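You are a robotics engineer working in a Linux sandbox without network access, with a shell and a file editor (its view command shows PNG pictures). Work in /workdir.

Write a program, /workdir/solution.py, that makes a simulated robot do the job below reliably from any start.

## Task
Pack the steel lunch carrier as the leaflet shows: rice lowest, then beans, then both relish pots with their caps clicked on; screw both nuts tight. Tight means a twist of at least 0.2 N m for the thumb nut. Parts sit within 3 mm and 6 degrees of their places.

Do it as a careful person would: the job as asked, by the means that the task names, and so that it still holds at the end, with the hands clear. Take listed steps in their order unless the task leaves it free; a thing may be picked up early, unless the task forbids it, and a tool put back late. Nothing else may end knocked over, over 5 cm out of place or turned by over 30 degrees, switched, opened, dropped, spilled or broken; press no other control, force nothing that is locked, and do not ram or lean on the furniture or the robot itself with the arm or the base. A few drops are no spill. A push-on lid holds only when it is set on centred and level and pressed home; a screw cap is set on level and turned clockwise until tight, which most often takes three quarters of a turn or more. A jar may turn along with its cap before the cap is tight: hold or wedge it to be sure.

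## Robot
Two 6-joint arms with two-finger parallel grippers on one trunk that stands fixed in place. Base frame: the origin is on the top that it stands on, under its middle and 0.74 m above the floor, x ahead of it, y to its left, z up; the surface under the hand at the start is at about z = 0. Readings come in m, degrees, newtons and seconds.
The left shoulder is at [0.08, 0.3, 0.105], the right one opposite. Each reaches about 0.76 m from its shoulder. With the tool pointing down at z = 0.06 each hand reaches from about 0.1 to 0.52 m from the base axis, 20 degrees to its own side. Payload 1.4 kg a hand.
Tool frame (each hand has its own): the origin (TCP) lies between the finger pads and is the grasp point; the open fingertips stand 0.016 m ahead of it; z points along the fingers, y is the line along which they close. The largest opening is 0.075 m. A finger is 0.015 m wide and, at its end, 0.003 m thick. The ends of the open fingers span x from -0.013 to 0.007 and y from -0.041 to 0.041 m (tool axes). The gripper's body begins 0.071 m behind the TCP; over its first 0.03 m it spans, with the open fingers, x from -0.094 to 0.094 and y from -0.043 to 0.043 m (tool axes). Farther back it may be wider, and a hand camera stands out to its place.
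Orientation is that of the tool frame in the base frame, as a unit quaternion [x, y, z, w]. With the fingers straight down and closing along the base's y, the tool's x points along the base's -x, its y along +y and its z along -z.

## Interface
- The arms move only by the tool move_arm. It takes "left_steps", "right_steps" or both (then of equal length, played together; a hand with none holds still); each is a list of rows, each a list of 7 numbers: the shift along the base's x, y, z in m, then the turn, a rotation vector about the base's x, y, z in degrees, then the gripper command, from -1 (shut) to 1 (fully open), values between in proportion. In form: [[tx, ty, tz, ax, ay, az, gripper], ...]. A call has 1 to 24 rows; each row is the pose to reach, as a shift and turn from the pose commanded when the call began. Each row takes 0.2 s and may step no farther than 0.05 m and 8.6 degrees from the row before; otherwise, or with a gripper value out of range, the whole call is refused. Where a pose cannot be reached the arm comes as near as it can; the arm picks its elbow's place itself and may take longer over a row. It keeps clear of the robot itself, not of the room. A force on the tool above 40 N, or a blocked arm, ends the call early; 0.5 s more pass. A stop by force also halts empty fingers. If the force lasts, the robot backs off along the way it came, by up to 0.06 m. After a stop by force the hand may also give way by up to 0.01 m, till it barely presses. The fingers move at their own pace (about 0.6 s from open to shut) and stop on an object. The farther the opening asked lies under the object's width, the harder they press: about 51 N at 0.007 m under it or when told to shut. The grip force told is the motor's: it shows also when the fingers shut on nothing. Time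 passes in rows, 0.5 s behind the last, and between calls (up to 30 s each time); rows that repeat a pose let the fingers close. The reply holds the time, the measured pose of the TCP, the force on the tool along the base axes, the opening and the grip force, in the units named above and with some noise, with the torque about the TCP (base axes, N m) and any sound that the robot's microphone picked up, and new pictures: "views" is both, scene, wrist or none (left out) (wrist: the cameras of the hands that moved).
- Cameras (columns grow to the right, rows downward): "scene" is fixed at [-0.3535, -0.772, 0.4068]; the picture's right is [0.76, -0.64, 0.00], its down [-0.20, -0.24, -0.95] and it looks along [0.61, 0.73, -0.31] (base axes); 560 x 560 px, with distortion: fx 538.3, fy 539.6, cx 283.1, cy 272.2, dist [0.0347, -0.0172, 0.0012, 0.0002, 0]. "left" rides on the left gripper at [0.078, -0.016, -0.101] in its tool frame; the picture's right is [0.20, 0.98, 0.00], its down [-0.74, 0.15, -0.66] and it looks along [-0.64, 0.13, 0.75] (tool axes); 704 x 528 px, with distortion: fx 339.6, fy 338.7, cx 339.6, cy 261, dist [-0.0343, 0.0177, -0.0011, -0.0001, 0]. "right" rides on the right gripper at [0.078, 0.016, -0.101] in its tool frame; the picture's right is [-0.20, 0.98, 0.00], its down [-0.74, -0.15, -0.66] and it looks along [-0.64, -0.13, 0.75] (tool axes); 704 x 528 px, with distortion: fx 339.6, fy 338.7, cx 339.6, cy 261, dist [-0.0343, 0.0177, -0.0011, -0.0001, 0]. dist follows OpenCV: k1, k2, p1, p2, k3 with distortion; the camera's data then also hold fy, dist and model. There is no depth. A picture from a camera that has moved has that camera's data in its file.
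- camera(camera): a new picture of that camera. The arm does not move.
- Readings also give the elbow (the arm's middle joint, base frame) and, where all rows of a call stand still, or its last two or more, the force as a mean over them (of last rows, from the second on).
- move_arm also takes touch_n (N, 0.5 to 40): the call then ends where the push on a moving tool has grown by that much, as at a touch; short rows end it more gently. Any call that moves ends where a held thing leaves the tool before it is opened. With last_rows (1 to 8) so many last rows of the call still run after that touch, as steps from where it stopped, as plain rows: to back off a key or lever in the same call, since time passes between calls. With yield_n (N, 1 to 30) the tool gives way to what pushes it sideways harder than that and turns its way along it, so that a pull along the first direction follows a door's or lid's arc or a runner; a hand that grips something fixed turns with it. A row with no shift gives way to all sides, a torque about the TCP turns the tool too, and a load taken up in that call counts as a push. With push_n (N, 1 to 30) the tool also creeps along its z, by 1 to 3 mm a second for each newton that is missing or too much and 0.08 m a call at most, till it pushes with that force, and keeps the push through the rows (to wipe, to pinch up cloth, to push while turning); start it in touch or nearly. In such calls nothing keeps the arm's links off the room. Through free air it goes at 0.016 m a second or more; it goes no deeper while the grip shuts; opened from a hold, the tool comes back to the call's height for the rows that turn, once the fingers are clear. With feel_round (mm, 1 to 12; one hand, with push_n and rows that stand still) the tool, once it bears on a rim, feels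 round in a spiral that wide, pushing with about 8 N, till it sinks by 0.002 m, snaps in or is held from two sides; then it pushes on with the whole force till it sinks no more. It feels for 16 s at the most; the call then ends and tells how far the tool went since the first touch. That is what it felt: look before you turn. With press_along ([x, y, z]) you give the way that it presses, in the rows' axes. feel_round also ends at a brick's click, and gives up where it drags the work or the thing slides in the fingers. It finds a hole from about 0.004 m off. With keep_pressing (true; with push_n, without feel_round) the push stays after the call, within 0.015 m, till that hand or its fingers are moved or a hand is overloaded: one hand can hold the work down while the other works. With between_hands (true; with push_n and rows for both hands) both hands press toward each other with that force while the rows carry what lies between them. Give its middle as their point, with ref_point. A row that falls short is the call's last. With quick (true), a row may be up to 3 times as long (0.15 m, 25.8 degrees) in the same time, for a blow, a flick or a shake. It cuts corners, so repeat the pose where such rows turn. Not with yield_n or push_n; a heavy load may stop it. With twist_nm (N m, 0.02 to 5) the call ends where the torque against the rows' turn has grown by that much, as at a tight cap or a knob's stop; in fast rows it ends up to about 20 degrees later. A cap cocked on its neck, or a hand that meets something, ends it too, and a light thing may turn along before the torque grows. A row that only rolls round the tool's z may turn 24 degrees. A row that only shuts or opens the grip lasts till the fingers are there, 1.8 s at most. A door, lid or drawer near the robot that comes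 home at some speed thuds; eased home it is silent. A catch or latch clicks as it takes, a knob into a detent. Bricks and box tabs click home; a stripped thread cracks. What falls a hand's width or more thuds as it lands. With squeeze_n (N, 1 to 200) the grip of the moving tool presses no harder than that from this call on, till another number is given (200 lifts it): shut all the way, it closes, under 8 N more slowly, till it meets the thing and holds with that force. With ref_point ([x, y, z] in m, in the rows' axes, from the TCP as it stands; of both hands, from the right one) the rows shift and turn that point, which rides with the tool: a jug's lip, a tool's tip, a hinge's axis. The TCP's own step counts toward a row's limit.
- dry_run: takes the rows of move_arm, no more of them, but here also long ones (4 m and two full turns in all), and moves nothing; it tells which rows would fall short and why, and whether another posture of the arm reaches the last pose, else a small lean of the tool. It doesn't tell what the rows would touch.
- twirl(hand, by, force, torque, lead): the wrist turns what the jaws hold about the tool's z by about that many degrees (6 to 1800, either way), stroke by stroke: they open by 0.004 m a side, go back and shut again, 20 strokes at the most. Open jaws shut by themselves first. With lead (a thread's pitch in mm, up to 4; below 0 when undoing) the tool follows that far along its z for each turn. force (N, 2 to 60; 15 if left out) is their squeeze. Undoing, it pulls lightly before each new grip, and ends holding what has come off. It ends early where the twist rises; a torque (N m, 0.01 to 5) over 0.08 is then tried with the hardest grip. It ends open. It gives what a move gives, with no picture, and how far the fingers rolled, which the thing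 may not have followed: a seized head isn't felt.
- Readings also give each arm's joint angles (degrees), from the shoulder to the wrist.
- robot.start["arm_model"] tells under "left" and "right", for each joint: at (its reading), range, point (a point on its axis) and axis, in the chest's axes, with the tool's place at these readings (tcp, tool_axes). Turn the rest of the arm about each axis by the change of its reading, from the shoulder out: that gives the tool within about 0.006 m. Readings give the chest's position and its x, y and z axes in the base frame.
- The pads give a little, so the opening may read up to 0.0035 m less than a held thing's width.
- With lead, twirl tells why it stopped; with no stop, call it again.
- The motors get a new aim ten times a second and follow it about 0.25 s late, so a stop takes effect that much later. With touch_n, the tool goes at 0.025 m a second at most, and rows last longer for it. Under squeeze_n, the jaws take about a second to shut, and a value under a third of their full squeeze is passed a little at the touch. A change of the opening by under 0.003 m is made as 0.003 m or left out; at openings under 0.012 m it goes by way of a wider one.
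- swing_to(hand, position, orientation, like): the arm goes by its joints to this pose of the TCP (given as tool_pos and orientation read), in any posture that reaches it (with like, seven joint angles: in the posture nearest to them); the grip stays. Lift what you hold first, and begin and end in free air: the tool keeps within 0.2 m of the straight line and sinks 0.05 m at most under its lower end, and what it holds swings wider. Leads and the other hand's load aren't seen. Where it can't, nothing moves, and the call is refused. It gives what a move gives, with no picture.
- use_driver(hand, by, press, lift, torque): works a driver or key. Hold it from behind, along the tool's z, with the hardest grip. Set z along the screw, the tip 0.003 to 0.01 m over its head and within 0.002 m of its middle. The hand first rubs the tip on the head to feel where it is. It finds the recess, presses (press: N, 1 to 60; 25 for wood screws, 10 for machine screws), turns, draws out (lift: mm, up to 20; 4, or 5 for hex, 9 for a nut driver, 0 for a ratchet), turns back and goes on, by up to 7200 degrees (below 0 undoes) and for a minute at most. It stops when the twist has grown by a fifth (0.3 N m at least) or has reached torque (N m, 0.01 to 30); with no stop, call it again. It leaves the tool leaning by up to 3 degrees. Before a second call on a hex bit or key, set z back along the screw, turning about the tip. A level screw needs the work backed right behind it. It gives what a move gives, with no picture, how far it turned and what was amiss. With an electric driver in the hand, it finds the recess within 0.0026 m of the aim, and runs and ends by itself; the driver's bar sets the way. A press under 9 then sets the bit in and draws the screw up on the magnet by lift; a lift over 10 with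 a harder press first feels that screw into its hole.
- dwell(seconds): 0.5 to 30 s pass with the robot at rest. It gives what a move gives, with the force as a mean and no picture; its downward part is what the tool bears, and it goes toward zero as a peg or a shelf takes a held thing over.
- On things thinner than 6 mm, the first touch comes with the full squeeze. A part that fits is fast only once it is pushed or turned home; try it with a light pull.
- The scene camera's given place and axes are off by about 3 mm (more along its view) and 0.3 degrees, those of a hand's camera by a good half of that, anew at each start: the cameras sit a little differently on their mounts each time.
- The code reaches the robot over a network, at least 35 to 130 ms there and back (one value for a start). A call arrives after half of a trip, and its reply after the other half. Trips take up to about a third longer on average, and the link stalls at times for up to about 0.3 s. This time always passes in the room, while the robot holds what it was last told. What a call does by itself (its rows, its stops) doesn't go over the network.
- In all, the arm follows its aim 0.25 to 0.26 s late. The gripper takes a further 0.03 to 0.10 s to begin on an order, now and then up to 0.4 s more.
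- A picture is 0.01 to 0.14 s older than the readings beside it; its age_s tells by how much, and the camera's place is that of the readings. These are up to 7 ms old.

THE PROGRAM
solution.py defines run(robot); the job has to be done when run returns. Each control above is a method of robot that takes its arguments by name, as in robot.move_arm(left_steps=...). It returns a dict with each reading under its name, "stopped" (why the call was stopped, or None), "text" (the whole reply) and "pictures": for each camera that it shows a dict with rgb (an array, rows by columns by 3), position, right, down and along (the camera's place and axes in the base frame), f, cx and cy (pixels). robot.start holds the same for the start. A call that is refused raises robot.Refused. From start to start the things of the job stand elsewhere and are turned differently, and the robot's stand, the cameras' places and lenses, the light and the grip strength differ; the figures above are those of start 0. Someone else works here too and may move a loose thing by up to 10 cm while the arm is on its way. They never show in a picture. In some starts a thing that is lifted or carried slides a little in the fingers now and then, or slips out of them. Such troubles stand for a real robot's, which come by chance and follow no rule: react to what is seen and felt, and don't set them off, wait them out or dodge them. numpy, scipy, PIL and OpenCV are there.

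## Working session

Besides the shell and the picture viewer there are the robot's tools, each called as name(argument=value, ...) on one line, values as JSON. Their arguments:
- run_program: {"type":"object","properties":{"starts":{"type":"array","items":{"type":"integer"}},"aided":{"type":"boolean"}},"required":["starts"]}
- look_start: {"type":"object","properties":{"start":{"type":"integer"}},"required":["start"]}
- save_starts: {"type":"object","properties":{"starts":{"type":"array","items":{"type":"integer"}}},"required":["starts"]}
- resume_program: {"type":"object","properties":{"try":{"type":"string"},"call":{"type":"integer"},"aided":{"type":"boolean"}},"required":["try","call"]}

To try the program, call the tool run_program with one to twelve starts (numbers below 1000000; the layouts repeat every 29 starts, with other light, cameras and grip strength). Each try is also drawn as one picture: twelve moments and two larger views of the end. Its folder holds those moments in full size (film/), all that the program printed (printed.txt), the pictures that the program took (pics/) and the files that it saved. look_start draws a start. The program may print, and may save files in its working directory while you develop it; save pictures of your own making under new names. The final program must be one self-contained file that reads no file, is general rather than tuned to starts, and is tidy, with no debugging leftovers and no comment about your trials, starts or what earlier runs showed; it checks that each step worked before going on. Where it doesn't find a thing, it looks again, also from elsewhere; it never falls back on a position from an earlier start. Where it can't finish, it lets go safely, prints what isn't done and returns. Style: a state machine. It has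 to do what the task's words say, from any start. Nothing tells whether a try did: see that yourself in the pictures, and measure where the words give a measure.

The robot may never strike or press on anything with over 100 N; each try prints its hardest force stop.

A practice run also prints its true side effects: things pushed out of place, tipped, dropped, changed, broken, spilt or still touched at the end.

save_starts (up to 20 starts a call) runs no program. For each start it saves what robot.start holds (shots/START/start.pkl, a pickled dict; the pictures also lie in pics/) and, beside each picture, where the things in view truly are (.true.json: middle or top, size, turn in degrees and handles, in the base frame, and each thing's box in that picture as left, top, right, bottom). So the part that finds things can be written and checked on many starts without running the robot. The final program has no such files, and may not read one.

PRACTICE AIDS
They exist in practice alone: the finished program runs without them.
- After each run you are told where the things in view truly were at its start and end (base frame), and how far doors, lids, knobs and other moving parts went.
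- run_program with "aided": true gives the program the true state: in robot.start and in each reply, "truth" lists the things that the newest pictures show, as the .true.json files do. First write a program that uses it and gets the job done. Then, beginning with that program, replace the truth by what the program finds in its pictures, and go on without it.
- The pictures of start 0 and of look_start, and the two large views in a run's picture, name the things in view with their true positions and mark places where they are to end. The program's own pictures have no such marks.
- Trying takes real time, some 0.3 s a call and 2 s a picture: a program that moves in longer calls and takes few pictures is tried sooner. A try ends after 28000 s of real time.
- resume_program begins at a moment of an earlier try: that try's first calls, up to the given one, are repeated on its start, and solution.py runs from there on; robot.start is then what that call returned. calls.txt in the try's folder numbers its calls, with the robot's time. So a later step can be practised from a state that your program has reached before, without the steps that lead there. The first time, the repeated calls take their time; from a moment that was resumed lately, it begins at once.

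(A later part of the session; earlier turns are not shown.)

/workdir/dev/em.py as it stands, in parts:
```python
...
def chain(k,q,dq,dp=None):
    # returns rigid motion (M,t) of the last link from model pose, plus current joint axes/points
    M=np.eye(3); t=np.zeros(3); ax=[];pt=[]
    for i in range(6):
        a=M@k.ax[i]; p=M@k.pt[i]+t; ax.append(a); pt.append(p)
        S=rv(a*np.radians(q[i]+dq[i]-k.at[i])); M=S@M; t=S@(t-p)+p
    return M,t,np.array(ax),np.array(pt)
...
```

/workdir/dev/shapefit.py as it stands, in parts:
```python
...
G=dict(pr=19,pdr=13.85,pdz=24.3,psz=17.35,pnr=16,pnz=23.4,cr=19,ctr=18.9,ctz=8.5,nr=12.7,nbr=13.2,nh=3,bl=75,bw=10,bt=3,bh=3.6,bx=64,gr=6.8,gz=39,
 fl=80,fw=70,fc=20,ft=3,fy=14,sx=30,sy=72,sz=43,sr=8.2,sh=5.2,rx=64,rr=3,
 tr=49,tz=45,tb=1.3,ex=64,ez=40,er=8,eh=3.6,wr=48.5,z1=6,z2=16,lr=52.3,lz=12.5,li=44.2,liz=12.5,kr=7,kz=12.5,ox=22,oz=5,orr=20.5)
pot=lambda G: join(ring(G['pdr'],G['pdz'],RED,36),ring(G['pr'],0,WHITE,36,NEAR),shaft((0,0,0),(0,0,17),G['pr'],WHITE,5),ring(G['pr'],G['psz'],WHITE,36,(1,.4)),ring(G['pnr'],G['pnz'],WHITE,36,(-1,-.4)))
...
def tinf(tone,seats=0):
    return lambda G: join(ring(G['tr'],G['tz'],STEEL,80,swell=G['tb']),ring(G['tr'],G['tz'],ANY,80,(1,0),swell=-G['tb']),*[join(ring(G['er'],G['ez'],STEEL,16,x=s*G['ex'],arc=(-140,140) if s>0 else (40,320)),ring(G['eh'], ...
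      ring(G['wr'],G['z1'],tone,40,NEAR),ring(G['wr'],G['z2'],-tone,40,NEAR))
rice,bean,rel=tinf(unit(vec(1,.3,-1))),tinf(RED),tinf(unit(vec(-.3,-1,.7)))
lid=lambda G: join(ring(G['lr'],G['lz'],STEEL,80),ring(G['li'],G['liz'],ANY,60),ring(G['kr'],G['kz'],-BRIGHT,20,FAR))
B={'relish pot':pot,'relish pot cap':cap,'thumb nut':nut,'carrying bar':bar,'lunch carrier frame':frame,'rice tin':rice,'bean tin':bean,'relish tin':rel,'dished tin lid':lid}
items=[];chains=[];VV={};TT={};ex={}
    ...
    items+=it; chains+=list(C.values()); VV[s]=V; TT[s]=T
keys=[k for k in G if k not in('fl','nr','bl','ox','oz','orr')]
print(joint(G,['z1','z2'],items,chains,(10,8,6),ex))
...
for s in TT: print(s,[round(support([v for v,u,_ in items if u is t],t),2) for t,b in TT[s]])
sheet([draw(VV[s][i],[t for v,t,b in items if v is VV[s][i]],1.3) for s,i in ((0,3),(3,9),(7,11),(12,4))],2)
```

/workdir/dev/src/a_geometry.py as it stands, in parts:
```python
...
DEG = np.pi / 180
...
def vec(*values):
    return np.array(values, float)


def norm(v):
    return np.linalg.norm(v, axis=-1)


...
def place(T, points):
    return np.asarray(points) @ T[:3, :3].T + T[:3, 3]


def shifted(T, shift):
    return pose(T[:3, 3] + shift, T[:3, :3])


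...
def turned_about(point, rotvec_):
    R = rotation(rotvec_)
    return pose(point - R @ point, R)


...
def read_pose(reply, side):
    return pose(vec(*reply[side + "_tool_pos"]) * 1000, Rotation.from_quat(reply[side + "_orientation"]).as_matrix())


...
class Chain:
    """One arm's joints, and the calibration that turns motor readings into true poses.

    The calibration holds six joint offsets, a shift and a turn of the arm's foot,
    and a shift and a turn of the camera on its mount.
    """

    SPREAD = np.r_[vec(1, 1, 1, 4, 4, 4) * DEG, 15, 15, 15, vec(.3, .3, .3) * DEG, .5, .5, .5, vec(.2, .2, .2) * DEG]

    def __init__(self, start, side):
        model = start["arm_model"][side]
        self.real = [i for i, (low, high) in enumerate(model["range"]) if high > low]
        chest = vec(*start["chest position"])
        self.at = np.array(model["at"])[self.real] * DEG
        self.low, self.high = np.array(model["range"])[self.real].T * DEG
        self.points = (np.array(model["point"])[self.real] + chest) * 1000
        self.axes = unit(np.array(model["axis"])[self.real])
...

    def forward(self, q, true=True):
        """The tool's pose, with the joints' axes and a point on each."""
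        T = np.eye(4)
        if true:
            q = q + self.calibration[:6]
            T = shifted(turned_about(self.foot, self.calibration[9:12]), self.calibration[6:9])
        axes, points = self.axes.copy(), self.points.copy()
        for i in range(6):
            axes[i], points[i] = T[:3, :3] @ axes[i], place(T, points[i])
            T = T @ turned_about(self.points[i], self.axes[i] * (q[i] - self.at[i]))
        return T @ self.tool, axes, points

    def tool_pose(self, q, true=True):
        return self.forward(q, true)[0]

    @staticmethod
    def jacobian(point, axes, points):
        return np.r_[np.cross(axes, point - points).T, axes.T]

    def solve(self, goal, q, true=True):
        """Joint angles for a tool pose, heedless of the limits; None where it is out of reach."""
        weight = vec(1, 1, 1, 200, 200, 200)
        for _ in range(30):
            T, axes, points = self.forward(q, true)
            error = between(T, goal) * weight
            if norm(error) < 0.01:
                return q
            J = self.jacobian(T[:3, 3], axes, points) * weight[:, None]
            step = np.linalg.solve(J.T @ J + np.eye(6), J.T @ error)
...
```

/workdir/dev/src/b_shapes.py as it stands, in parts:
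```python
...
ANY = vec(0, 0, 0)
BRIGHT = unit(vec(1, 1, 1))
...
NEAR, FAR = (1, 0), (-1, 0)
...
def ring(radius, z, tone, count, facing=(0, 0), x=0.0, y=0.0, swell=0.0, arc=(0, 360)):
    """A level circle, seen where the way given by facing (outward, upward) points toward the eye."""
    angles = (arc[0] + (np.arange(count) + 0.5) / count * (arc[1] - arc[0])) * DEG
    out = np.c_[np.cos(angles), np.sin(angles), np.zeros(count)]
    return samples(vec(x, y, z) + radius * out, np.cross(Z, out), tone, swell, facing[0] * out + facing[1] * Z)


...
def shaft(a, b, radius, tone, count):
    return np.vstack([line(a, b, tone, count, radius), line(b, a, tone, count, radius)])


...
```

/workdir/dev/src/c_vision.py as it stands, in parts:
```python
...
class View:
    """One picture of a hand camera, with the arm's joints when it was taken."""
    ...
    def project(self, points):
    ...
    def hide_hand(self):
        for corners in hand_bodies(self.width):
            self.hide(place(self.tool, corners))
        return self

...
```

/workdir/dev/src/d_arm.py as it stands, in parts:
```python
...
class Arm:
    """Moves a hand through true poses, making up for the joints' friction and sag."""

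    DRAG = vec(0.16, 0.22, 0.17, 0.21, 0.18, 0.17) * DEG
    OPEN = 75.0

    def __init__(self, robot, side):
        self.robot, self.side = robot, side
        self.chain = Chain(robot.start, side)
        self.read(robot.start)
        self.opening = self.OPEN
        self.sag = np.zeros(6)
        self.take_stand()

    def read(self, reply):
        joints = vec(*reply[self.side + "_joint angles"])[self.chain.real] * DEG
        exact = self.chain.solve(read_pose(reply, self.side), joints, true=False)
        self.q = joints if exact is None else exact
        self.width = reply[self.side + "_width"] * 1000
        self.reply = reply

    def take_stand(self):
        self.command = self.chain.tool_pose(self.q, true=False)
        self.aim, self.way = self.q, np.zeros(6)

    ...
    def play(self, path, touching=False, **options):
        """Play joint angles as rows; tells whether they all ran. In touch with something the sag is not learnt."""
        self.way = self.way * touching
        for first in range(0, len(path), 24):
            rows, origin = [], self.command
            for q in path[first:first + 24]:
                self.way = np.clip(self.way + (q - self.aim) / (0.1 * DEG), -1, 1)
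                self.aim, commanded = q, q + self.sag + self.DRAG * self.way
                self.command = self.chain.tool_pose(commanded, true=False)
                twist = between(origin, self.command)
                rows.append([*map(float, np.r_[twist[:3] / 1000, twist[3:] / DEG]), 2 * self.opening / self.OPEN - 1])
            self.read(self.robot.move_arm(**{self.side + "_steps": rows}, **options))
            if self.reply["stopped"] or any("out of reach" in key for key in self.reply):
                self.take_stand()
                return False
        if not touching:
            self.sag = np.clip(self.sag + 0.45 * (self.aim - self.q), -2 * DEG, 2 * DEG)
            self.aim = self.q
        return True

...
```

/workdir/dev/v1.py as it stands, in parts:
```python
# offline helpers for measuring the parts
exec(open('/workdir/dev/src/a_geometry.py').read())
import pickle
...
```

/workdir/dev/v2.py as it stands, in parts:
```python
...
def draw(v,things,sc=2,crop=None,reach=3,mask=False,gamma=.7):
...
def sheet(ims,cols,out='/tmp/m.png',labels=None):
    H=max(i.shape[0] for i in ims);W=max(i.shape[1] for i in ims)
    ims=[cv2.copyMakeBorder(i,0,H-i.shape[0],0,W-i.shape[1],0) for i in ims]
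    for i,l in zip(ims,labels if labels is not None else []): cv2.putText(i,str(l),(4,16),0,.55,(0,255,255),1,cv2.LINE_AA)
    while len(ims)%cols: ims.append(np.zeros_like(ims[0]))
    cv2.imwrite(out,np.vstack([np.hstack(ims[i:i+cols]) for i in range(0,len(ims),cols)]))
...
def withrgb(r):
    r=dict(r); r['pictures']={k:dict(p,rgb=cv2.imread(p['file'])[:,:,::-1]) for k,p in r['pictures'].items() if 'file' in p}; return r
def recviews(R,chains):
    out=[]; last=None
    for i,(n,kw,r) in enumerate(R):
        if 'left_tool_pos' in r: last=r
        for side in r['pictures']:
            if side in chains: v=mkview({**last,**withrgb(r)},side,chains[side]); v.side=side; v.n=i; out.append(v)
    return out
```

```bash
cd /workdir/dev; python3 - <<'E'
s=open('src/a_geometry.py').read()
s=s.replace('''    SPREAD = np.r_[vec(1, 1, 1, 4, 4, 4) * DEG, 15, 15, 15, vec(.3, .3, .3) * DEG, .5, .5, .5, vec(.2, .2, .2) * DEG]
''','''    SPREAD = np.r_[vec(.7, .5, .5, 6, 3, 3) * DEG, 25, 12, 12, vec(.3, .3, .1) * DEG, .5, .5, .5, vec(.2, .2, .2) * DEG]
    FOOT_PITCH = -0.55 * DEG
''')
s=s.replace('''            q = q + self.calibration[:6]
            T = shifted(turned_about(self.foot, self.calibration[9:12]), self.calibration[6:9])
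''','''            q = q + self.bend(q) + self.calibration[:6]
            T = shifted(turned_about(self.foot, self.calibration[9:12] + Y * self.FOOT_PITCH), self.calibration[6:9])
''')
s=s.replace('''    def forward(self''','''    @staticmethod
    def bend(q):
        """How the joints give under the arm's own weight."""
        return vec(0, 0.3 * np.sin(q[1]), 0.55, 1.25 * np.sin(q[1:4].sum()), 0.95 * np.cos(q[4]), 0) * DEG

    def forward(self''')
open('src/a_geometry.py','w').write(s)
s=open('src/d_arm.py').read()
s=s.replace('''    OPEN = 75.0
''','''    PLAY = vec(0.12, 0, 0, 0, 0, 0) * DEG
    OPEN = 75.0
''').replace('''        self.read(robot.start)
''','''        self.q = self.chain.at
        self.read(robot.start)
''').replace('''        self.q = joints if exact is None else exact
''','''        self.motors = joints if exact is None else exact
        self.q = np.clip(self.q, self.motors - self.PLAY, self.motors + self.PLAY)
''').replace("self.command = self.chain.tool_pose(self.q, true=False)","self.command = self.chain.tool_pose(self.motors, true=False)").replace("self.DRAG * self.way","(self.DRAG + self.PLAY) * self.way")
open('src/d_arm.py','w').write(s)
s=open('v2.py').read()
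a=s.index('def recviews'); 
s=s[:a]+'''def recviews(R,chains):
    out=[]; last=None; Q={k:c.at for k,c in chains.items()}; PLAY=vec(.12,0,0,0,0,0)*DEG
    for i,(n,kw,r) in enumerate(R):
        if 'left_tool_pos' in r:
            last=r
            for k,c in chains.items():
                m=c.solve(read_pose(r,k),np.array(r[k+'_joint angles'])[c.real]*DEG,False); Q[k]=np.clip(Q[k],m-PLAY,m+PLAY)
        for side in r['pictures']:
            if side in chains:
                d=withrgb(r); v=View(d['pictures'][side],chains[side],Q[side],last[side+'_width']*1000).hide_hand(); v.rgb=d['pictures'][side]['rgb']; v.side=side; v.n=i; v.d=last; out.append(v)
    return out
'''
open('v2.py','w').write(s)
s=open('shapefit.py').read()
s=s.replace("tr=49,tz=45,tb=1.3,ex=64,ez=40","tr=49.2,tz=44.4,tb=1.2,ex=64,ez=39").replace("wr=48.5,z1=6,z2=16,lr=52.3,lz=12.5,li=44.2,liz=12.5,kr=7,kz=12.5","wr=50,z1=7,z2=18.5,lr=52.2,lz=11.6,li=44.4,liz=11.6,kr=8,kz=11.5").replace("ft=3,","ft=5,").replace("sz=43","sz=45").replace("bt=3,","bt=5,")
s=s.replace("ring(G['kr'],G['kz'],-BRIGHT,20,FAR))","ring(G['kr'],G['kz'],-BRIGHT,20,FAR),shaft((0,0,4),(0,0,10),G['kr'],-BRIGHT,3),ring(G['kr'],G['oz'],-BRIGHT,20,NEAR))").replace("oz=5","oz=2").replace("'ox','oz',","'ox',")
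s=s.replace("ring(G['tr'],G['tz'],ANY,80,(1,0),swell=-G['tb'])","ring(G['ti'],G['tiz'],ANY,80,(1,0))").replace("tr=49.2,","ti=47.8,tiz=45,tr=49.2,")
s=s.replace("sheet([draw(VV[s][i],[t for v,t,b in items if v is VV[s][i]],1.3) for s,i in ((0,3),(3,9),(7,11),(12,4))],2)","""ims=[]
for s,i,b,P in ((0,3,bean,(64,0,40)),(0,3,bean,(-50,0,40)),(12,4,rel,(-64,0,30)),(12,4,rel,(0,0,10)),(3,6,lid,(0,0,10)),(3,5,rice,(64,0,30)),(3,2,rice,(-64,0,30)),(0,12,nut,(0,0,10))):
    v=VV[s][i]; t=min((t for t,k in TT[s] if k is b),key=lambda t:norm(t.at-v.eye)); u=v.project(place(t.pose,P)); im=draw(v,[t],4)[::-1,::-1].copy()
    ims.append(cv2.getRectSubPix(im,(450,450),(float(u[0]*4),float(u[1]*4)))[::-1,::-1].copy())
sheet(ims,4)""")
open('shapefit.py','w').write(s)
E
python3 shapefit.py 2>&1 | sed 's/np.float64//g' | tail -16 | cut -c1-900
```

```text
0.23357124601118165
0.15403942417404515
{'pr': 19.01, 'pdr': 13.8, 'pdz': 24.47, 'psz': 17.64, 'pnr': 16.27, 'pnz': 23.39, 'cr': 18.86, 'ctr': 18.95, 'ctz': 8.71, 'nr': 12.7, 'nbr': 13.16, 'nh': 2.9, 'bl': 75.0, 'bw': 10.13, 'bt': 5.1, 'bh': 3.58, 'bx': 64.01, 'gr': 6.63, 'gz': 39.44, 'fl': 80.0, 'fw': 70.5, 'fc': 20.71, 'ft': 5.08, 'fy': 14.09, 'sx': 30.03, 'sy': 71.82, 'sz': 45.41, 'sr': 8.06, 'sh': 5.16, 'rx': 63.95, 'rr': 2.92, 'ti': 48.08, 'tiz': 45.0, 'tr': 48.42, 'tz': 44.24, 'tb': 1.88, 'ex': 64.07, 'ez': 38.88, 'er': 7.85, 'eh': 3.66, 'wr': 50.17, 'z1': 6.98, 'z2': 18.74, 'lr': 52.13, 'lz': 11.9, 'li': 44.42, 'liz': 11.94, 'kr': 8.87, 'kz': 10.44, 'ox': 22.0, 'oz': 0.83, 'orr': 20.5}
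[ 0.38 -0.06  0.52 -1.89  1.38  1.63] [-2.29 -0.22  0.85] [-0.05 -0.09 -0.01] [-0.22  0.03  0.33  0.12 -0.07 -0.01]
[-0.04 -0.23  0.07 -5.64 -0.19 -1.63] [-21.19   3.32   4.  ] [-0.07  0.67 -0.  ] [ 0.16  0.13  0.06  0.11 -0.15 -0.04]
[-0.15  0.02  0.2   0.59  0.05 -1.35] [ 6.73 -1.81 -1.82] [-0.01 -0.14  0.  ] [-0.37  0.02  0.14  0.14 -0.05  0.01]
[ 0.39  0.05  0.01  4.07  1.84 -4.55] [21.09  5.33 -4.78] [-0.08 -0.14  0.01] [ 0.01 -0.11 -0.14  0.04 -0.15  0.02]
[ 0.22 -0.13 -0.42  7.28  1.56 -1.19] [30.32 -6.73 -9.67] [ 0.67  0.21 -0.  ] [-0.39  0.49 -0.19  0.07 -0.14 -0.14]
[ 0.3   0.24  0.2  -0.93  0.76 -0.6 ] [0.65 1.35 1.67] [-0.05 -0.08  0.01] [-0.19 -0.15  0.01 -0.09 -0.09  0.04]
[-0.16  0.52 -0.18  0.7  -0.36  2.22] [ 5.68  1.68 -1.57] [ 0.02 -0.32  0.  ] [-0.37 -0.08 -0.06  0.05 -0.03  0.03]
[-0.37  0.3   0.1   4.18 -1.16  0.28] [21.31  0.32 -3.06] [ 0.07 -0.05 -0.01] [ 0.04 -0.04 -0.14  0.02 -0.11  0.02]
[0.13 0.1  0.09 0.04 0.04 0.04]
0 [(0.85), (0.92), (0.99), (0.79), (0.99), (0.95), (0.99), (0.84), (0.87), (0.99), (0.95), (0.64), (0.93), (0.68)]
3 [(0.84), (0.9), (0.99), (0.79), (0.98), (0.94), (0.97), (0.85), (0.82), (0.96), (0.88), (0.67), (0.94), (0.63)]
7 [(0.83), (0.89), (0.99), (0.85), (0.99), (0.95), (1.0), (0.85), (0.94), (0.99), (0.63), (0.95), (0.65), (0.85)]
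12 [(0.86), (0.89), (0.98), (0.8), (0.97), (0.89), (0.97), (0.88), (0.88), (0.94), (0.92), (0.62), (0.97), (0.6)]
```

View /tmp/m.png

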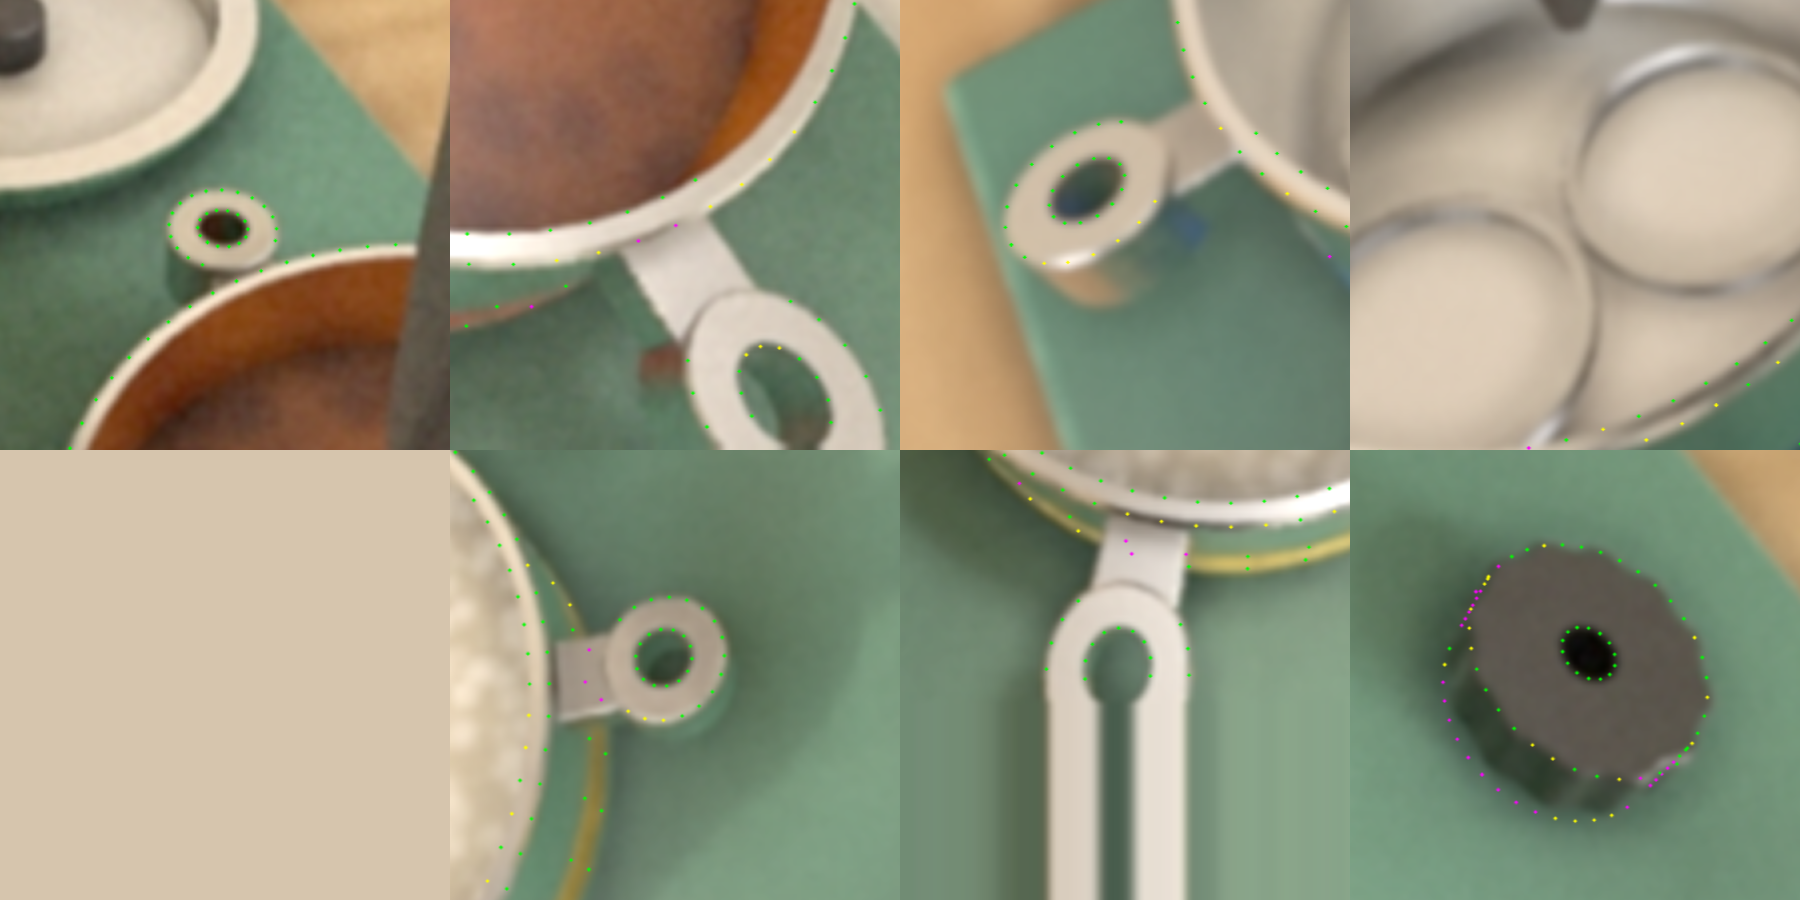

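```bash
cd /workdir; ls; ls dev dev/src runs; wc -l dev/src/*.py dev/*.py; cat dev/build.sh; cat dev/src/a_geometry.py
```

```text
__pycache__
dev
pics
runs
shots
solution.py
start0
dev:
ba1.py
ba2.py
build.sh
em.py
kin.py
lib0.py
mont.py
poses_006_start1.pkl
poses_006_start9.pkl
rec.py
sfm.py
shapefit.py
src
v0.py
v1.py
v2.py
x1.py
x2.py

dev/src:
a_geometry.py
b_shapes.py
c_vision.py
d_arm.py

runs:
002_start1
004_start0
005_start9
006_start1
006_start9
007_start9
008_start0
008_start12
008_start20
008_start3
008_start7
009_start3
010_start3
  193 dev/src/a_geometry.py
   86 dev/src/b_shapes.py
  210 dev/src/c_vision.py
   84 dev/src/d_arm.py
   58 dev/ba1.py
   61 dev/ba2.py
   39 dev/em.py
   39 dev/kin.py
   35 dev/lib0.py
   14 dev/mont.py
   24 dev/rec.py
   12 dev/sfm.py
   51 dev/shapefit.py
   67 dev/v0.py
   23 dev/v1.py
  104 dev/v2.py
   24 dev/x1.py
   14 dev/x2.py
 1138 total
#!/bin/bash
# build.sh [dev files...]: solution.py from the sources, then any dev files
cd /workdir/dev; cat src/*.py "$@" > ../solution.py; python3 -m py_compile ../solution.py && wc -l ../solution.py
import itertools
from dataclasses import dataclass, field

import cv2
import numpy as np
from scipy.spatial.transform import Rotation

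DEG = np.pi / 180
X, Y, Z = np.eye(3)


# ---------------------------------------------------------------- rigid motions

def vec(*values):
    return np.array(values, float)


def norm(v):
    return np.linalg.norm(v, axis=-1)


def unit(v):
    return v / (norm(v)[..., None] + 1e-12)


def wrap(angle, period=360.0):
    return (angle + period / 2) % period - period / 2


def rotation(rotvec):
    return cv2.Rodrigues(np.asarray(rotvec, float))[0]


def rotvec(matrix):
    skew = vec(matrix[2, 1] - matrix[1, 2], matrix[0, 2] - matrix[2, 0], matrix[1, 0] - matrix[0, 1]) / 2
    angle = np.arctan2(norm(skew), (np.trace(matrix) - 1) / 2)
    return unit(skew) * angle if angle < 3 else cv2.Rodrigues(np.ascontiguousarray(matrix))[0].ravel()


def pose(position=(0, 0, 0), axes=np.eye(3)):
    T = np.eye(4)
    T[:3, :3], T[:3, 3] = axes, position
    return T


def tidy_pose(position, axes):
    u, _, vt = np.linalg.svd(np.array(axes, float))
    return pose(position, u @ vt)


def upright(position, yaw=0.0):
    return pose(position, rotation(Z * yaw * DEG))


def inverse(T):
    return pose(-T[:3, 3] @ T[:3, :3], T[:3, :3].T)


def place(T, points):
    return np.asarray(points) @ T[:3, :3].T + T[:3, 3]


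def shifted(T, shift):
    return pose(T[:3, 3] + shift, T[:3, :3])


def raised(T, height):
    return shifted(T, Z * height)


def nudged(T, twist):
    """T shifted by twist[:3] and turned about its own origin by twist[3:], along the outer axes."""
    return pose(T[:3, 3] + twist[:3], rotation(twist[3:]) @ T[:3, :3])


def between(A, B):
    """The twist that nudges A onto B."""
    return np.r_[B[:3, 3] - A[:3, 3], rotvec(B[:3, :3] @ A[:3, :3].T)]


def turned_about(point, rotvec_):
    R = rotation(rotvec_)
    return pose(point - R @ point, R)


def yaw_of(T):
    return np.arctan2(T[1, 0], T[0, 0]) / DEG


def tilt_of(T):
    return np.arccos(np.clip(T[2, 2], -1, 1)) / DEG


def heading(v):
    return np.arctan2(v[1], v[0]) / DEG


def picture_pose(picture):
    return tidy_pose(vec(*picture["position"]) * 1000, np.transpose([picture[axis] for axis in ("right", "down", "along")]))


def read_pose(reply, side):
    return pose(vec(*reply[side + "_tool_pos"]) * 1000, Rotation.from_quat(reply[side + "_orientation"]).as_matrix())


def hand_pose(position, yaw=0.0, pitch=0.0):
    """Fingers down, the camera looking toward yaw; pitch swings the fingers that way too."""
    return pose(position, rotation(Z * yaw * DEG) @ rotation(Y * (180 - pitch) * DEG))


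# ---------------------------------------------------------------- arm kinematics

class Chain:
    """One arm's joints, and the calibration that turns motor readings into true poses.

    The calibration holds six joint offsets, a shift and a turn of the arm's foot,
    and a shift and a turn of the camera on its mount.
    """

    SPREAD = np.r_[vec(.7, .5, .5, 6, 3, 3) * DEG, 25, 12, 12, vec(.3, .3, .1) * DEG, .5, .5, .5, vec(.2, .2, .2) * DEG]
    FOOT_PITCH = -0.55 * DEG

    def __init__(self, start, side):
        model = start["arm_model"][side]
        self.real = [i for i, (low, high) in enumerate(model["range"]) if high > low]
        chest = vec(*start["chest position"])
        self.at = np.array(model["at"])[self.real] * DEG
        self.low, self.high = np.array(model["range"])[self.real].T * DEG
        self.points = (np.array(model["point"])[self.real] + chest) * 1000
        self.axes = unit(np.array(model["axis"])[self.real])
        self.tool = tidy_pose((chest + model["tcp"]) * 1000, np.transpose(model["tool_axes"]))
        self.foot = self.points[0] * vec(1, 1, 0)
        self.mount = inverse(self.tool) @ picture_pose(start["pictures"][side])
        self.calibration = np.zeros(18)

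    @staticmethod
    def bend(q):
        """How the joints give under the arm's own weight."""
        return vec(0, 0.3 * np.sin(q[1]), 0.55, 1.25 * np.sin(q[1:4].sum()), 0.95 * np.cos(q[4]), 0) * DEG

    def forward(self, q, true=True):
        """The tool's pose, with the joints' axes and a point on each."""
        T = np.eye(4)
        if true:
            q = q + self.bend(q) + self.calibration[:6]
            T = shifted(turned_about(self.foot, self.calibration[9:12] + Y * self.FOOT_PITCH), self.calibration[6:9])
        axes, points = self.axes.copy(), self.points.copy()
        for i in range(6):
            axes[i], points[i] = T[:3, :3] @ axes[i], place(T, points[i])
            T = T @ turned_about(self.points[i], self.axes[i] * (q[i] - self.at[i]))
        return T @ self.tool, axes, points

    def tool_pose(self, q, true=True):
        return self.forward(q, true)[0]

    @staticmethod
    def jacobian(point, axes, points):
        return np.r_[np.cross(axes, point - points).T, axes.T]

    def solve(self, goal, q, true=True):
        """Joint angles for a tool pose, heedless of the limits; None where it is out of reach."""
        weight = vec(1, 1, 1, 200, 200, 200)
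        for _ in range(30):
            T, axes, points = self.forward(q, true)
            error = between(T, goal) * weight
            if norm(error) < 0.01:
                return q
            J = self.jacobian(T[:3, 3], axes, points) * weight[:, None]
            step = np.linalg.solve(J.T @ J + np.eye(6), J.T @ error)
            q = q + step / max(1, np.abs(step).max() / 0.5)
        return None

    def margin(self, q):
        """Degrees left to the nearest joint limit."""
        return -np.inf if q is None else min((q - self.low).min(), (self.high - q).min()) / DEG

    @property
    def camera_on_tool(self):
        return nudged(self.mount, self.calibration[12:])

    def camera_pose(self, q):
        return self.tool_pose(q) @ self.camera_on_tool

    def camera_jacobian(self, q):
        """How the calibration nudges the camera."""
        T, axes, points = self.forward(q)
        eye = place(T, self.mount[:3, 3])
        J = np.zeros((6, 18))
        J[:, :6] = self.jacobian(eye, axes, points)
        J[:3, 6:9] = np.eye(3)
        J[:, 9:12] = self.jacobian(eye, np.eye(3), self.foot)
        J[:3, 12:15] = J[3:, 15:] = T[:3, :3]
        return J
```

```bash
cd /workdir; cat dev/src/b_shapes.py dev/src/c_vision.py
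```

```text
# ---------------------------------------------------------------- outlines
# An outline has a row for each sample: point, tangent, the way it faces, tone and tube radius.
# The inside lies left of the tangent; the tone is the colour step from outside to inside.

ANY = vec(0, 0, 0)
BRIGHT = unit(vec(1, 1, 1))
STEEL = unit(vec(1, 0, 0.6))
WHITE = unit(vec(0.5, 0.3, 1))
ORANGE = unit(vec(1, 0, -1))
RED = unit(vec(0.6, -1, -0.4))
BLUE = unit(vec(-1, -0.2, 0.7))
BLACK = unit(vec(0, -1, -0.3))
NEAR, FAR = (1, 0), (-1, 0)


def samples(points, tangents, tone, swell=0.0, facing=ANY):
    columns = [np.broadcast_to(column, (len(points), 3)) for column in (points, tangents, facing, tone)]
    return np.column_stack(columns + [np.full(len(points), float(swell))])


def ring(radius, z, tone, count, facing=(0, 0), x=0.0, y=0.0, swell=0.0, arc=(0, 360)):
    """A level circle, seen where the way given by facing (outward, upward) points toward the eye."""
    angles = (arc[0] + (np.arange(count) + 0.5) / count * (arc[1] - arc[0])) * DEG
    out = np.c_[np.cos(angles), np.sin(angles), np.zeros(count)]
    return samples(vec(x, y, z) + radius * out, np.cross(Z, out), tone, swell, facing[0] * out + facing[1] * Z)


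def line(a, b, tone, count, swell=0.0, facing=ANY):
    a, b = vec(*a), vec(*b)
    return samples(a + (b - a) * (np.arange(count)[:, None] + 0.5) / count, unit(b - a), tone, swell, facing)


def shaft(a, b, radius, tone, count):
    return np.vstack([line(a, b, tone, count, radius), line(b, a, tone, count, radius)])


def join(*outlines):
    return np.vstack(outlines)


def drum(radius, bottom, top, tone, count, x=0.0, y=0.0):
    """The silhouette of an upright cylinder, seen from above."""
    return join(ring(radius, bottom, tone, count, NEAR, x, y), ring(radius, top, tone, count, FAR, x, y),
                shaft((x, y, bottom), (x, y, top), radius, tone, int(count * (top - bottom) / (6 * radius)) + 1))


def plate(half_length, half_width, corner, middle, tone, spacing):
    """The top edge of a flat plate with round corners."""
    pieces = []
    for quarter, (along, across) in enumerate([(half_length, half_width), (half_width, half_length)] * 2):
        side = line((corner - along, -across, 0), (along - corner, -across, 0), tone, round(2 * along / spacing))
        bend = ring(corner, 0, tone, round(1.6 * corner / spacing), x=along - corner, y=corner - across, arc=(-90, 0))
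        points, tangents = (join(side, bend)[:, i:i + 3] @ rotation(Z * quarter * np.pi / 2).T for i in (0, 3))
        pieces.append(samples(points + middle, tangents, tone))
    return join(*pieces)


# ---------------------------------------------------------------- the hand

def box(xs, ys, zs):
    return np.array(list(itertools.product(xs, ys, zs)), float)


def hand_bodies(width):
    """Corners of the convex pieces of the hand that its own camera sees."""
    bodies = [box((-90, 6), (-49, 49), (-100, -69)), box((-90, 14), (-26, 26), (-100, -68))]
    for side in (-1, 1):
        tip = box((-3, 8), (0, 1.5), (14,)), box((-16, 8), (0, 6), (-14,))
        root = tip[1], box((-45, 7), (0, 24), (-52,)), box((-85, 7), (0, 25), (-70,))
        bodies += [(np.vstack(piece) + Y * width / 2) * vec(1, side, 1) for piece in (tip, root)]
    return bodies


def finger_outline(width, camera_side):
    pieces = []
    for side in (-1, 1):
        edges = [((6.4, 7.0, -9.1), (6.2, 3.0, 13.9), 10), ((6.5, 20.9, -44.1), (6.4, 8.0, -13.1), 20),
                 ((-11.4, -0.2, 7.9), (-47.7, 2.1, -32.1), 22), ((4.4, 0.9, 17.3), (4.4, 0.3, 17.3), 3),
                 ((4.4, 26.5, -57.1), (4.4, 26.4, -52.1), 6) if side == camera_side else
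                 ((5.4, 24.1, -65.1), (5.4, 24.0, -51.1), 12)]
        for a, b, count in edges:
            ends = [(vec(*end) + Y * width / 2) * vec(1, side, 1) for end in (a, b)]
            pieces.append(line(*ends[::side], -BRIGHT, count))
    return join(*pieces)


# ---------------------------------------------------------------- pictures

class View:
    """One picture of a hand camera, with the arm's joints when it was taken."""

    def __init__(self, picture, chain, q, width):
        rgb = picture["rgb"].astype(np.float32)
        self.image = cv2.GaussianBlur(rgb / max(np.percentile(rgb, 90), 30.0), (0, 0), 0.8).astype(np.float32)
        self.focal = vec(picture["f"], picture.get("fy", picture["f"]))
        self.middle = vec(picture["cx"], picture["cy"])
        self.dist = vec(*picture.get("dist", np.zeros(5)))
        self.chain, self.q, self.width = chain, q, width
        self.slack = np.zeros(6)
        self.update()
        self.clear = np.zeros(rgb.shape[:2], np.uint8)
        self.clear[5:-5, 5:-5] = 1

    def update(self):
        self.pose = nudged(self.chain.camera_pose(self.q), self.slack)
        self.eye = self.pose[:3, 3]

    @property
    def tool(self):
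        return self.pose @ inverse(self.chain.camera_on_tool)

    def project(self, points):
        local = (points - self.eye) @ self.pose[:3, :3]
        depth = np.maximum(local[..., 2], 1.0)
        x, y = local[..., 0] / depth, local[..., 1] / depth
        k1, k2, p1, p2, _ = self.dist
        r2 = np.minimum(x * x + y * y, 4.0)
        gain = 1 + r2 * (k1 + r2 * k2)
        return np.stack([x * gain + 2 * p1 * x * y + p2 * (r2 + 2 * x * x),
                         y * gain + 2 * p2 * x * y + p1 * (r2 + 2 * y * y)], -1) * self.focal + self.middle

    def hide(self, corners, margin=5):
        """Disregard what lies behind the convex body with these corners."""
        hull = cv2.convexHull(np.clip(self.project(corners), -5000, 5000).astype(np.int32))
        cv2.fillConvexPoly(self.clear, hull, 0)
        cv2.polylines(self.clear, [hull], True, 0, 2 * margin)

    def hide_hand(self):
        for corners in hand_bodies(self.width):
            self.hide(place(self.tool, corners))
        return self

    def lookup(self, table, pixels):
        rows, columns = self.clear.shape
        return table[np.clip(pixels[..., 1] + 0.5, 0, rows - 1).astype(int),
                     np.clip(pixels[..., 0] + 0.5, 0, columns - 1).astype(int)]

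    def colours(self, points):
        pixels = self.project(points)
        return self.lookup(self.image, pixels)[self.lookup(self.clear, pixels) > 0]

    def trace(self, outline, T, shifts=0.0):
        """An outline's points at pose T, their pixels, the outward normals there, and which are in sight."""
        points = place(T, outline[:, 0:3]) + shifts
        ray = points - self.eye
        outward = np.cross(ray, outline[:, 3:6] @ T[:3, :3].T)
        gap, swell = norm(outward), outline[:, 12]
        bulge = swell / np.sqrt(np.maximum(1 - (swell / (gap + 1e-9)) ** 2, 0.1))
        outward = unit(outward)
        points = points + outward * bulge[..., None]
        pixels = self.project(points)
        along = unit(self.project(points + outline[:, 3:6] @ T[:3, :3].T * 0.1) - pixels)
        normals = along[..., ::-1] * vec(-1, 1)
        facing = outline[:, 6:9] @ T[:3, :3].T
        seen = (self.lookup(self.clear, pixels) > 0) & ((facing * ray).sum(-1) <= -swell * norm(facing))
        return points, pixels, normals, seen & (gap > 0.15 * norm(ray))

    def measure(self, outline, T, reach):
        """Seek each edge within reach pixels: the points, how far outward the edges lie, their normals and weights."""
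        points, pixels, normals, seen = self.trace(outline, T)
        points, pixels, normals, tone = points[seen], pixels[seen], normals[seen], outline[seen, 9:12]
        if not len(points):
            return points, np.zeros(0), normals, np.zeros(0)
        steps = np.arange(-reach - 1.5, reach + 1.6, 0.5)
        profile = 0
        for aside in (-1.2, 0, 1.2):
            where = (pixels + aside * normals[:, ::-1] * vec(1, -1))[:, None] + normals[:, None] * steps[:, None]
            profile = profile + cv2.remap(self.image, where.astype(np.float32), None, cv2.INTER_LINEAR,
                                          borderMode=cv2.BORDER_REPLICATE) / 3
        steps, strength = steps[2:-2], toned(profile[:, :-4] - profile[:, 4:], tone[:, None])
        left, middle, right = strength[:, :-2], strength[:, 1:-1], strength[:, 2:]
        merit = middle * (middle > left) * (middle >= right) * np.exp(-(steps[1:-1] / reach) ** 2)
        best = (np.arange(len(points)), merit.argmax(1))
        left, middle, right = left[best], middle[best], right[best]
        offsets = steps[1:-1][best[1]] + np.clip((right - left) / (4 * np.maximum(2 * middle - left - right, 1e-6)), -1, 1)
        return points, offsets, normals, np.clip((middle - 0.02) / 0.06, 0, 1) * (merit[best] > 0)


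def toned(difference, tone):
    """How well a colour step from outside to inside agrees with a tone; without a tone any step counts."""
    return np.where(norm(tone) > 0, (difference * tone).sum(-1), norm(difference))


# ---------------------------------------------------------------- finding and fitting things

STANDING = vec(5, 5, 0.3, 0.1 * DEG, 0.1 * DEG, 5 * DEG)
VIEW_SLACK = vec(0.25, 0.25, 0.25, 0.08 * DEG, 0.08 * DEG, 0.08 * DEG)


@dataclass(eq=False)
class Thing:
    """A shape at a pose; spread tells how far a fit may take it from the pose it was expected at."""

    outline: np.ndarray
    pose: np.ndarray
    spread: np.ndarray = field(default_factory=STANDING.copy)

    @property
    def at(self):
        return self.pose[:3, 3]


def match(views, outline, T, shifts, blur):
    """For each shift of pose T: how much of the outline shows in the pictures, from -1 to 1."""
    total = count = 0
    for view in views:
        _, pixels, normals, seen = view.trace(outline, T, shifts[:, None])
        inside, outside = (view.lookup(view.image, pixels + side * blur * normals) for side in (-1, 1))
        step = toned(inside - outside, outline[:, 9:12]) / (0.05 + 0.03 * (inside + outside).sum(-1))
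        total, count = total + (np.clip(step, -1, 1) * seen).sum(1), count + seen.sum(1)
    return total / np.maximum(count, 0.5 * len(outline))


def search(views, outline, around, reach, pitch, yaws=(0,), blur=2.5, apart=20, most=1):
    """The best poses, level with the pose around and within reach of it, each with its match."""
    xs, ys = (np.arange(-(r // pitch), r // pitch + 1) * pitch for r in np.broadcast_to(reach, 2))
    shifts = np.array([(x, y, 0.0) for x in xs for y in ys])
    poses = [nudged(around, vec(0, 0, 0, 0, 0, yaw * DEG)) for yaw in yaws]
    blocks = np.array_split(shifts, 1 + len(shifts) * len(outline) // 100000)
    scores = np.array([np.concatenate([match(views, outline, T, block, blur) for block in blocks]) for T in poses])
    found = []
    while len(found) < most and scores.max() > 0:
        turn, shift = np.unravel_index(scores.argmax(), scores.shape)
        found.append((shifted(poses[turn], shifts[shift]), scores[turn, shift]))
        scores[:, norm(shifts - shifts[shift]) < apart] = 0
    return found


def edge_terms(view, thing, reach):
    """Edge offsets in pixels, their weights, and how nudging the thing and the camera moves the outline."""
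    points, offsets, normals, weights = view.measure(thing.outline, thing.pose, reach)
    pixels = view.project(points)
    slope = np.stack([((view.project(points + 0.1 * axis) - pixels) * normals).sum(-1) for axis in np.eye(3)], -1) / 0.1
    return offsets, weights, np.c_[slope, np.cross(points - thing.at, slope), -slope, -np.cross(points - view.eye, slope)]


def adjust(sightings, reaches=(6, 4, 3, 2, 2), chains=()):
    """Fit the things of all (view, thing) pairs to their edges, and with them these arms' calibration."""
    views = list(dict.fromkeys(view for view, _ in sightings))
    things = list(dict.fromkeys(thing for _, thing in sightings))
    expected = {thing: thing.pose for thing in things}
    owners = views + things + list(chains)
    spreads = [VIEW_SLACK] * len(views) + [thing.spread for thing in things] + [chain.SPREAD for chain in chains]
    ends = np.cumsum([len(spread) for spread in spreads])
    slots = {owner: np.arange(end - len(spread), end) for owner, spread, end in zip(owners, spreads, ends)}
    stiffness = np.concatenate(spreads) ** -2.0
    for reach in reaches:
        strain = np.concatenate([view.slack for view in views] + [between(expected[t], t.pose) for t in things]
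                                + [chain.calibration for chain in chains])
        mounts = {view: view.chain.camera_jacobian(view.q) for view in views if view.chain in chains}
        terms = []
        for view, thing in sightings:
            offsets, weights, J = edge_terms(view, thing, reach)
            index = np.r_[slots[thing], slots[view]]
            if view in mounts:
                J, index = np.c_[J, J[:, 6:] @ mounts[view]], np.r_[index, slots[view.chain]]
            terms.append((offsets, weights, J, index))
        step = np.zeros(len(strain))
        for scale in reach * vec(1, 0.5, 0.25, 0.2):
            H, g = np.diag(stiffness), -stiffness * strain
            for offsets, weights, J, index in terms:
                weighted = J.T * weights / (1 + ((offsets - J @ step[index]) / scale) ** 2) ** 2
                H[np.ix_(index, index)] += weighted @ J
                g[index] += weighted @ offsets
            step = np.linalg.solve(H, g)
        for chain in chains:
            chain.calibration = chain.calibration + step[slots[chain]]
        for thing in things:
            thing.pose = nudged(thing.pose, step[slots[thing]])
        for view in views:
            view.slack = view.slack + step[slots[view]]
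            view.update()


def fit(views, thing, reaches=(6, 4, 3, 2, 2)):
    adjust([(view, thing) for view in views], reaches)
    return support(views, thing)


def support(views, thing):
    """The share of a thing's outline in sight that lies on edges."""
    hits = [weights * (np.abs(offsets) < 1) for _, offsets, _, weights in
            (view.measure(thing.outline, thing.pose, 3) for view in views)]
    return sum(map(np.sum, hits)) / max(sum(map(len, hits)), 0.3 * len(thing.outline))


def find_mount(view):
    """Set a chain's camera mount from where the open fingers show in its picture."""
    chain = view.chain
    fingers = Thing(finger_outline(view.width, np.sign(chain.mount[1, 3])), view.tool, vec(3, 3, 3, *[0.25 * DEG] * 3))
    if fit([view], fingers, (16, 12, 8, 5, 3, 2)) > 0.5:
        chain.mount = inverse(fingers.pose) @ view.pose
    view.slack = np.zeros(6)
    view.update()
```

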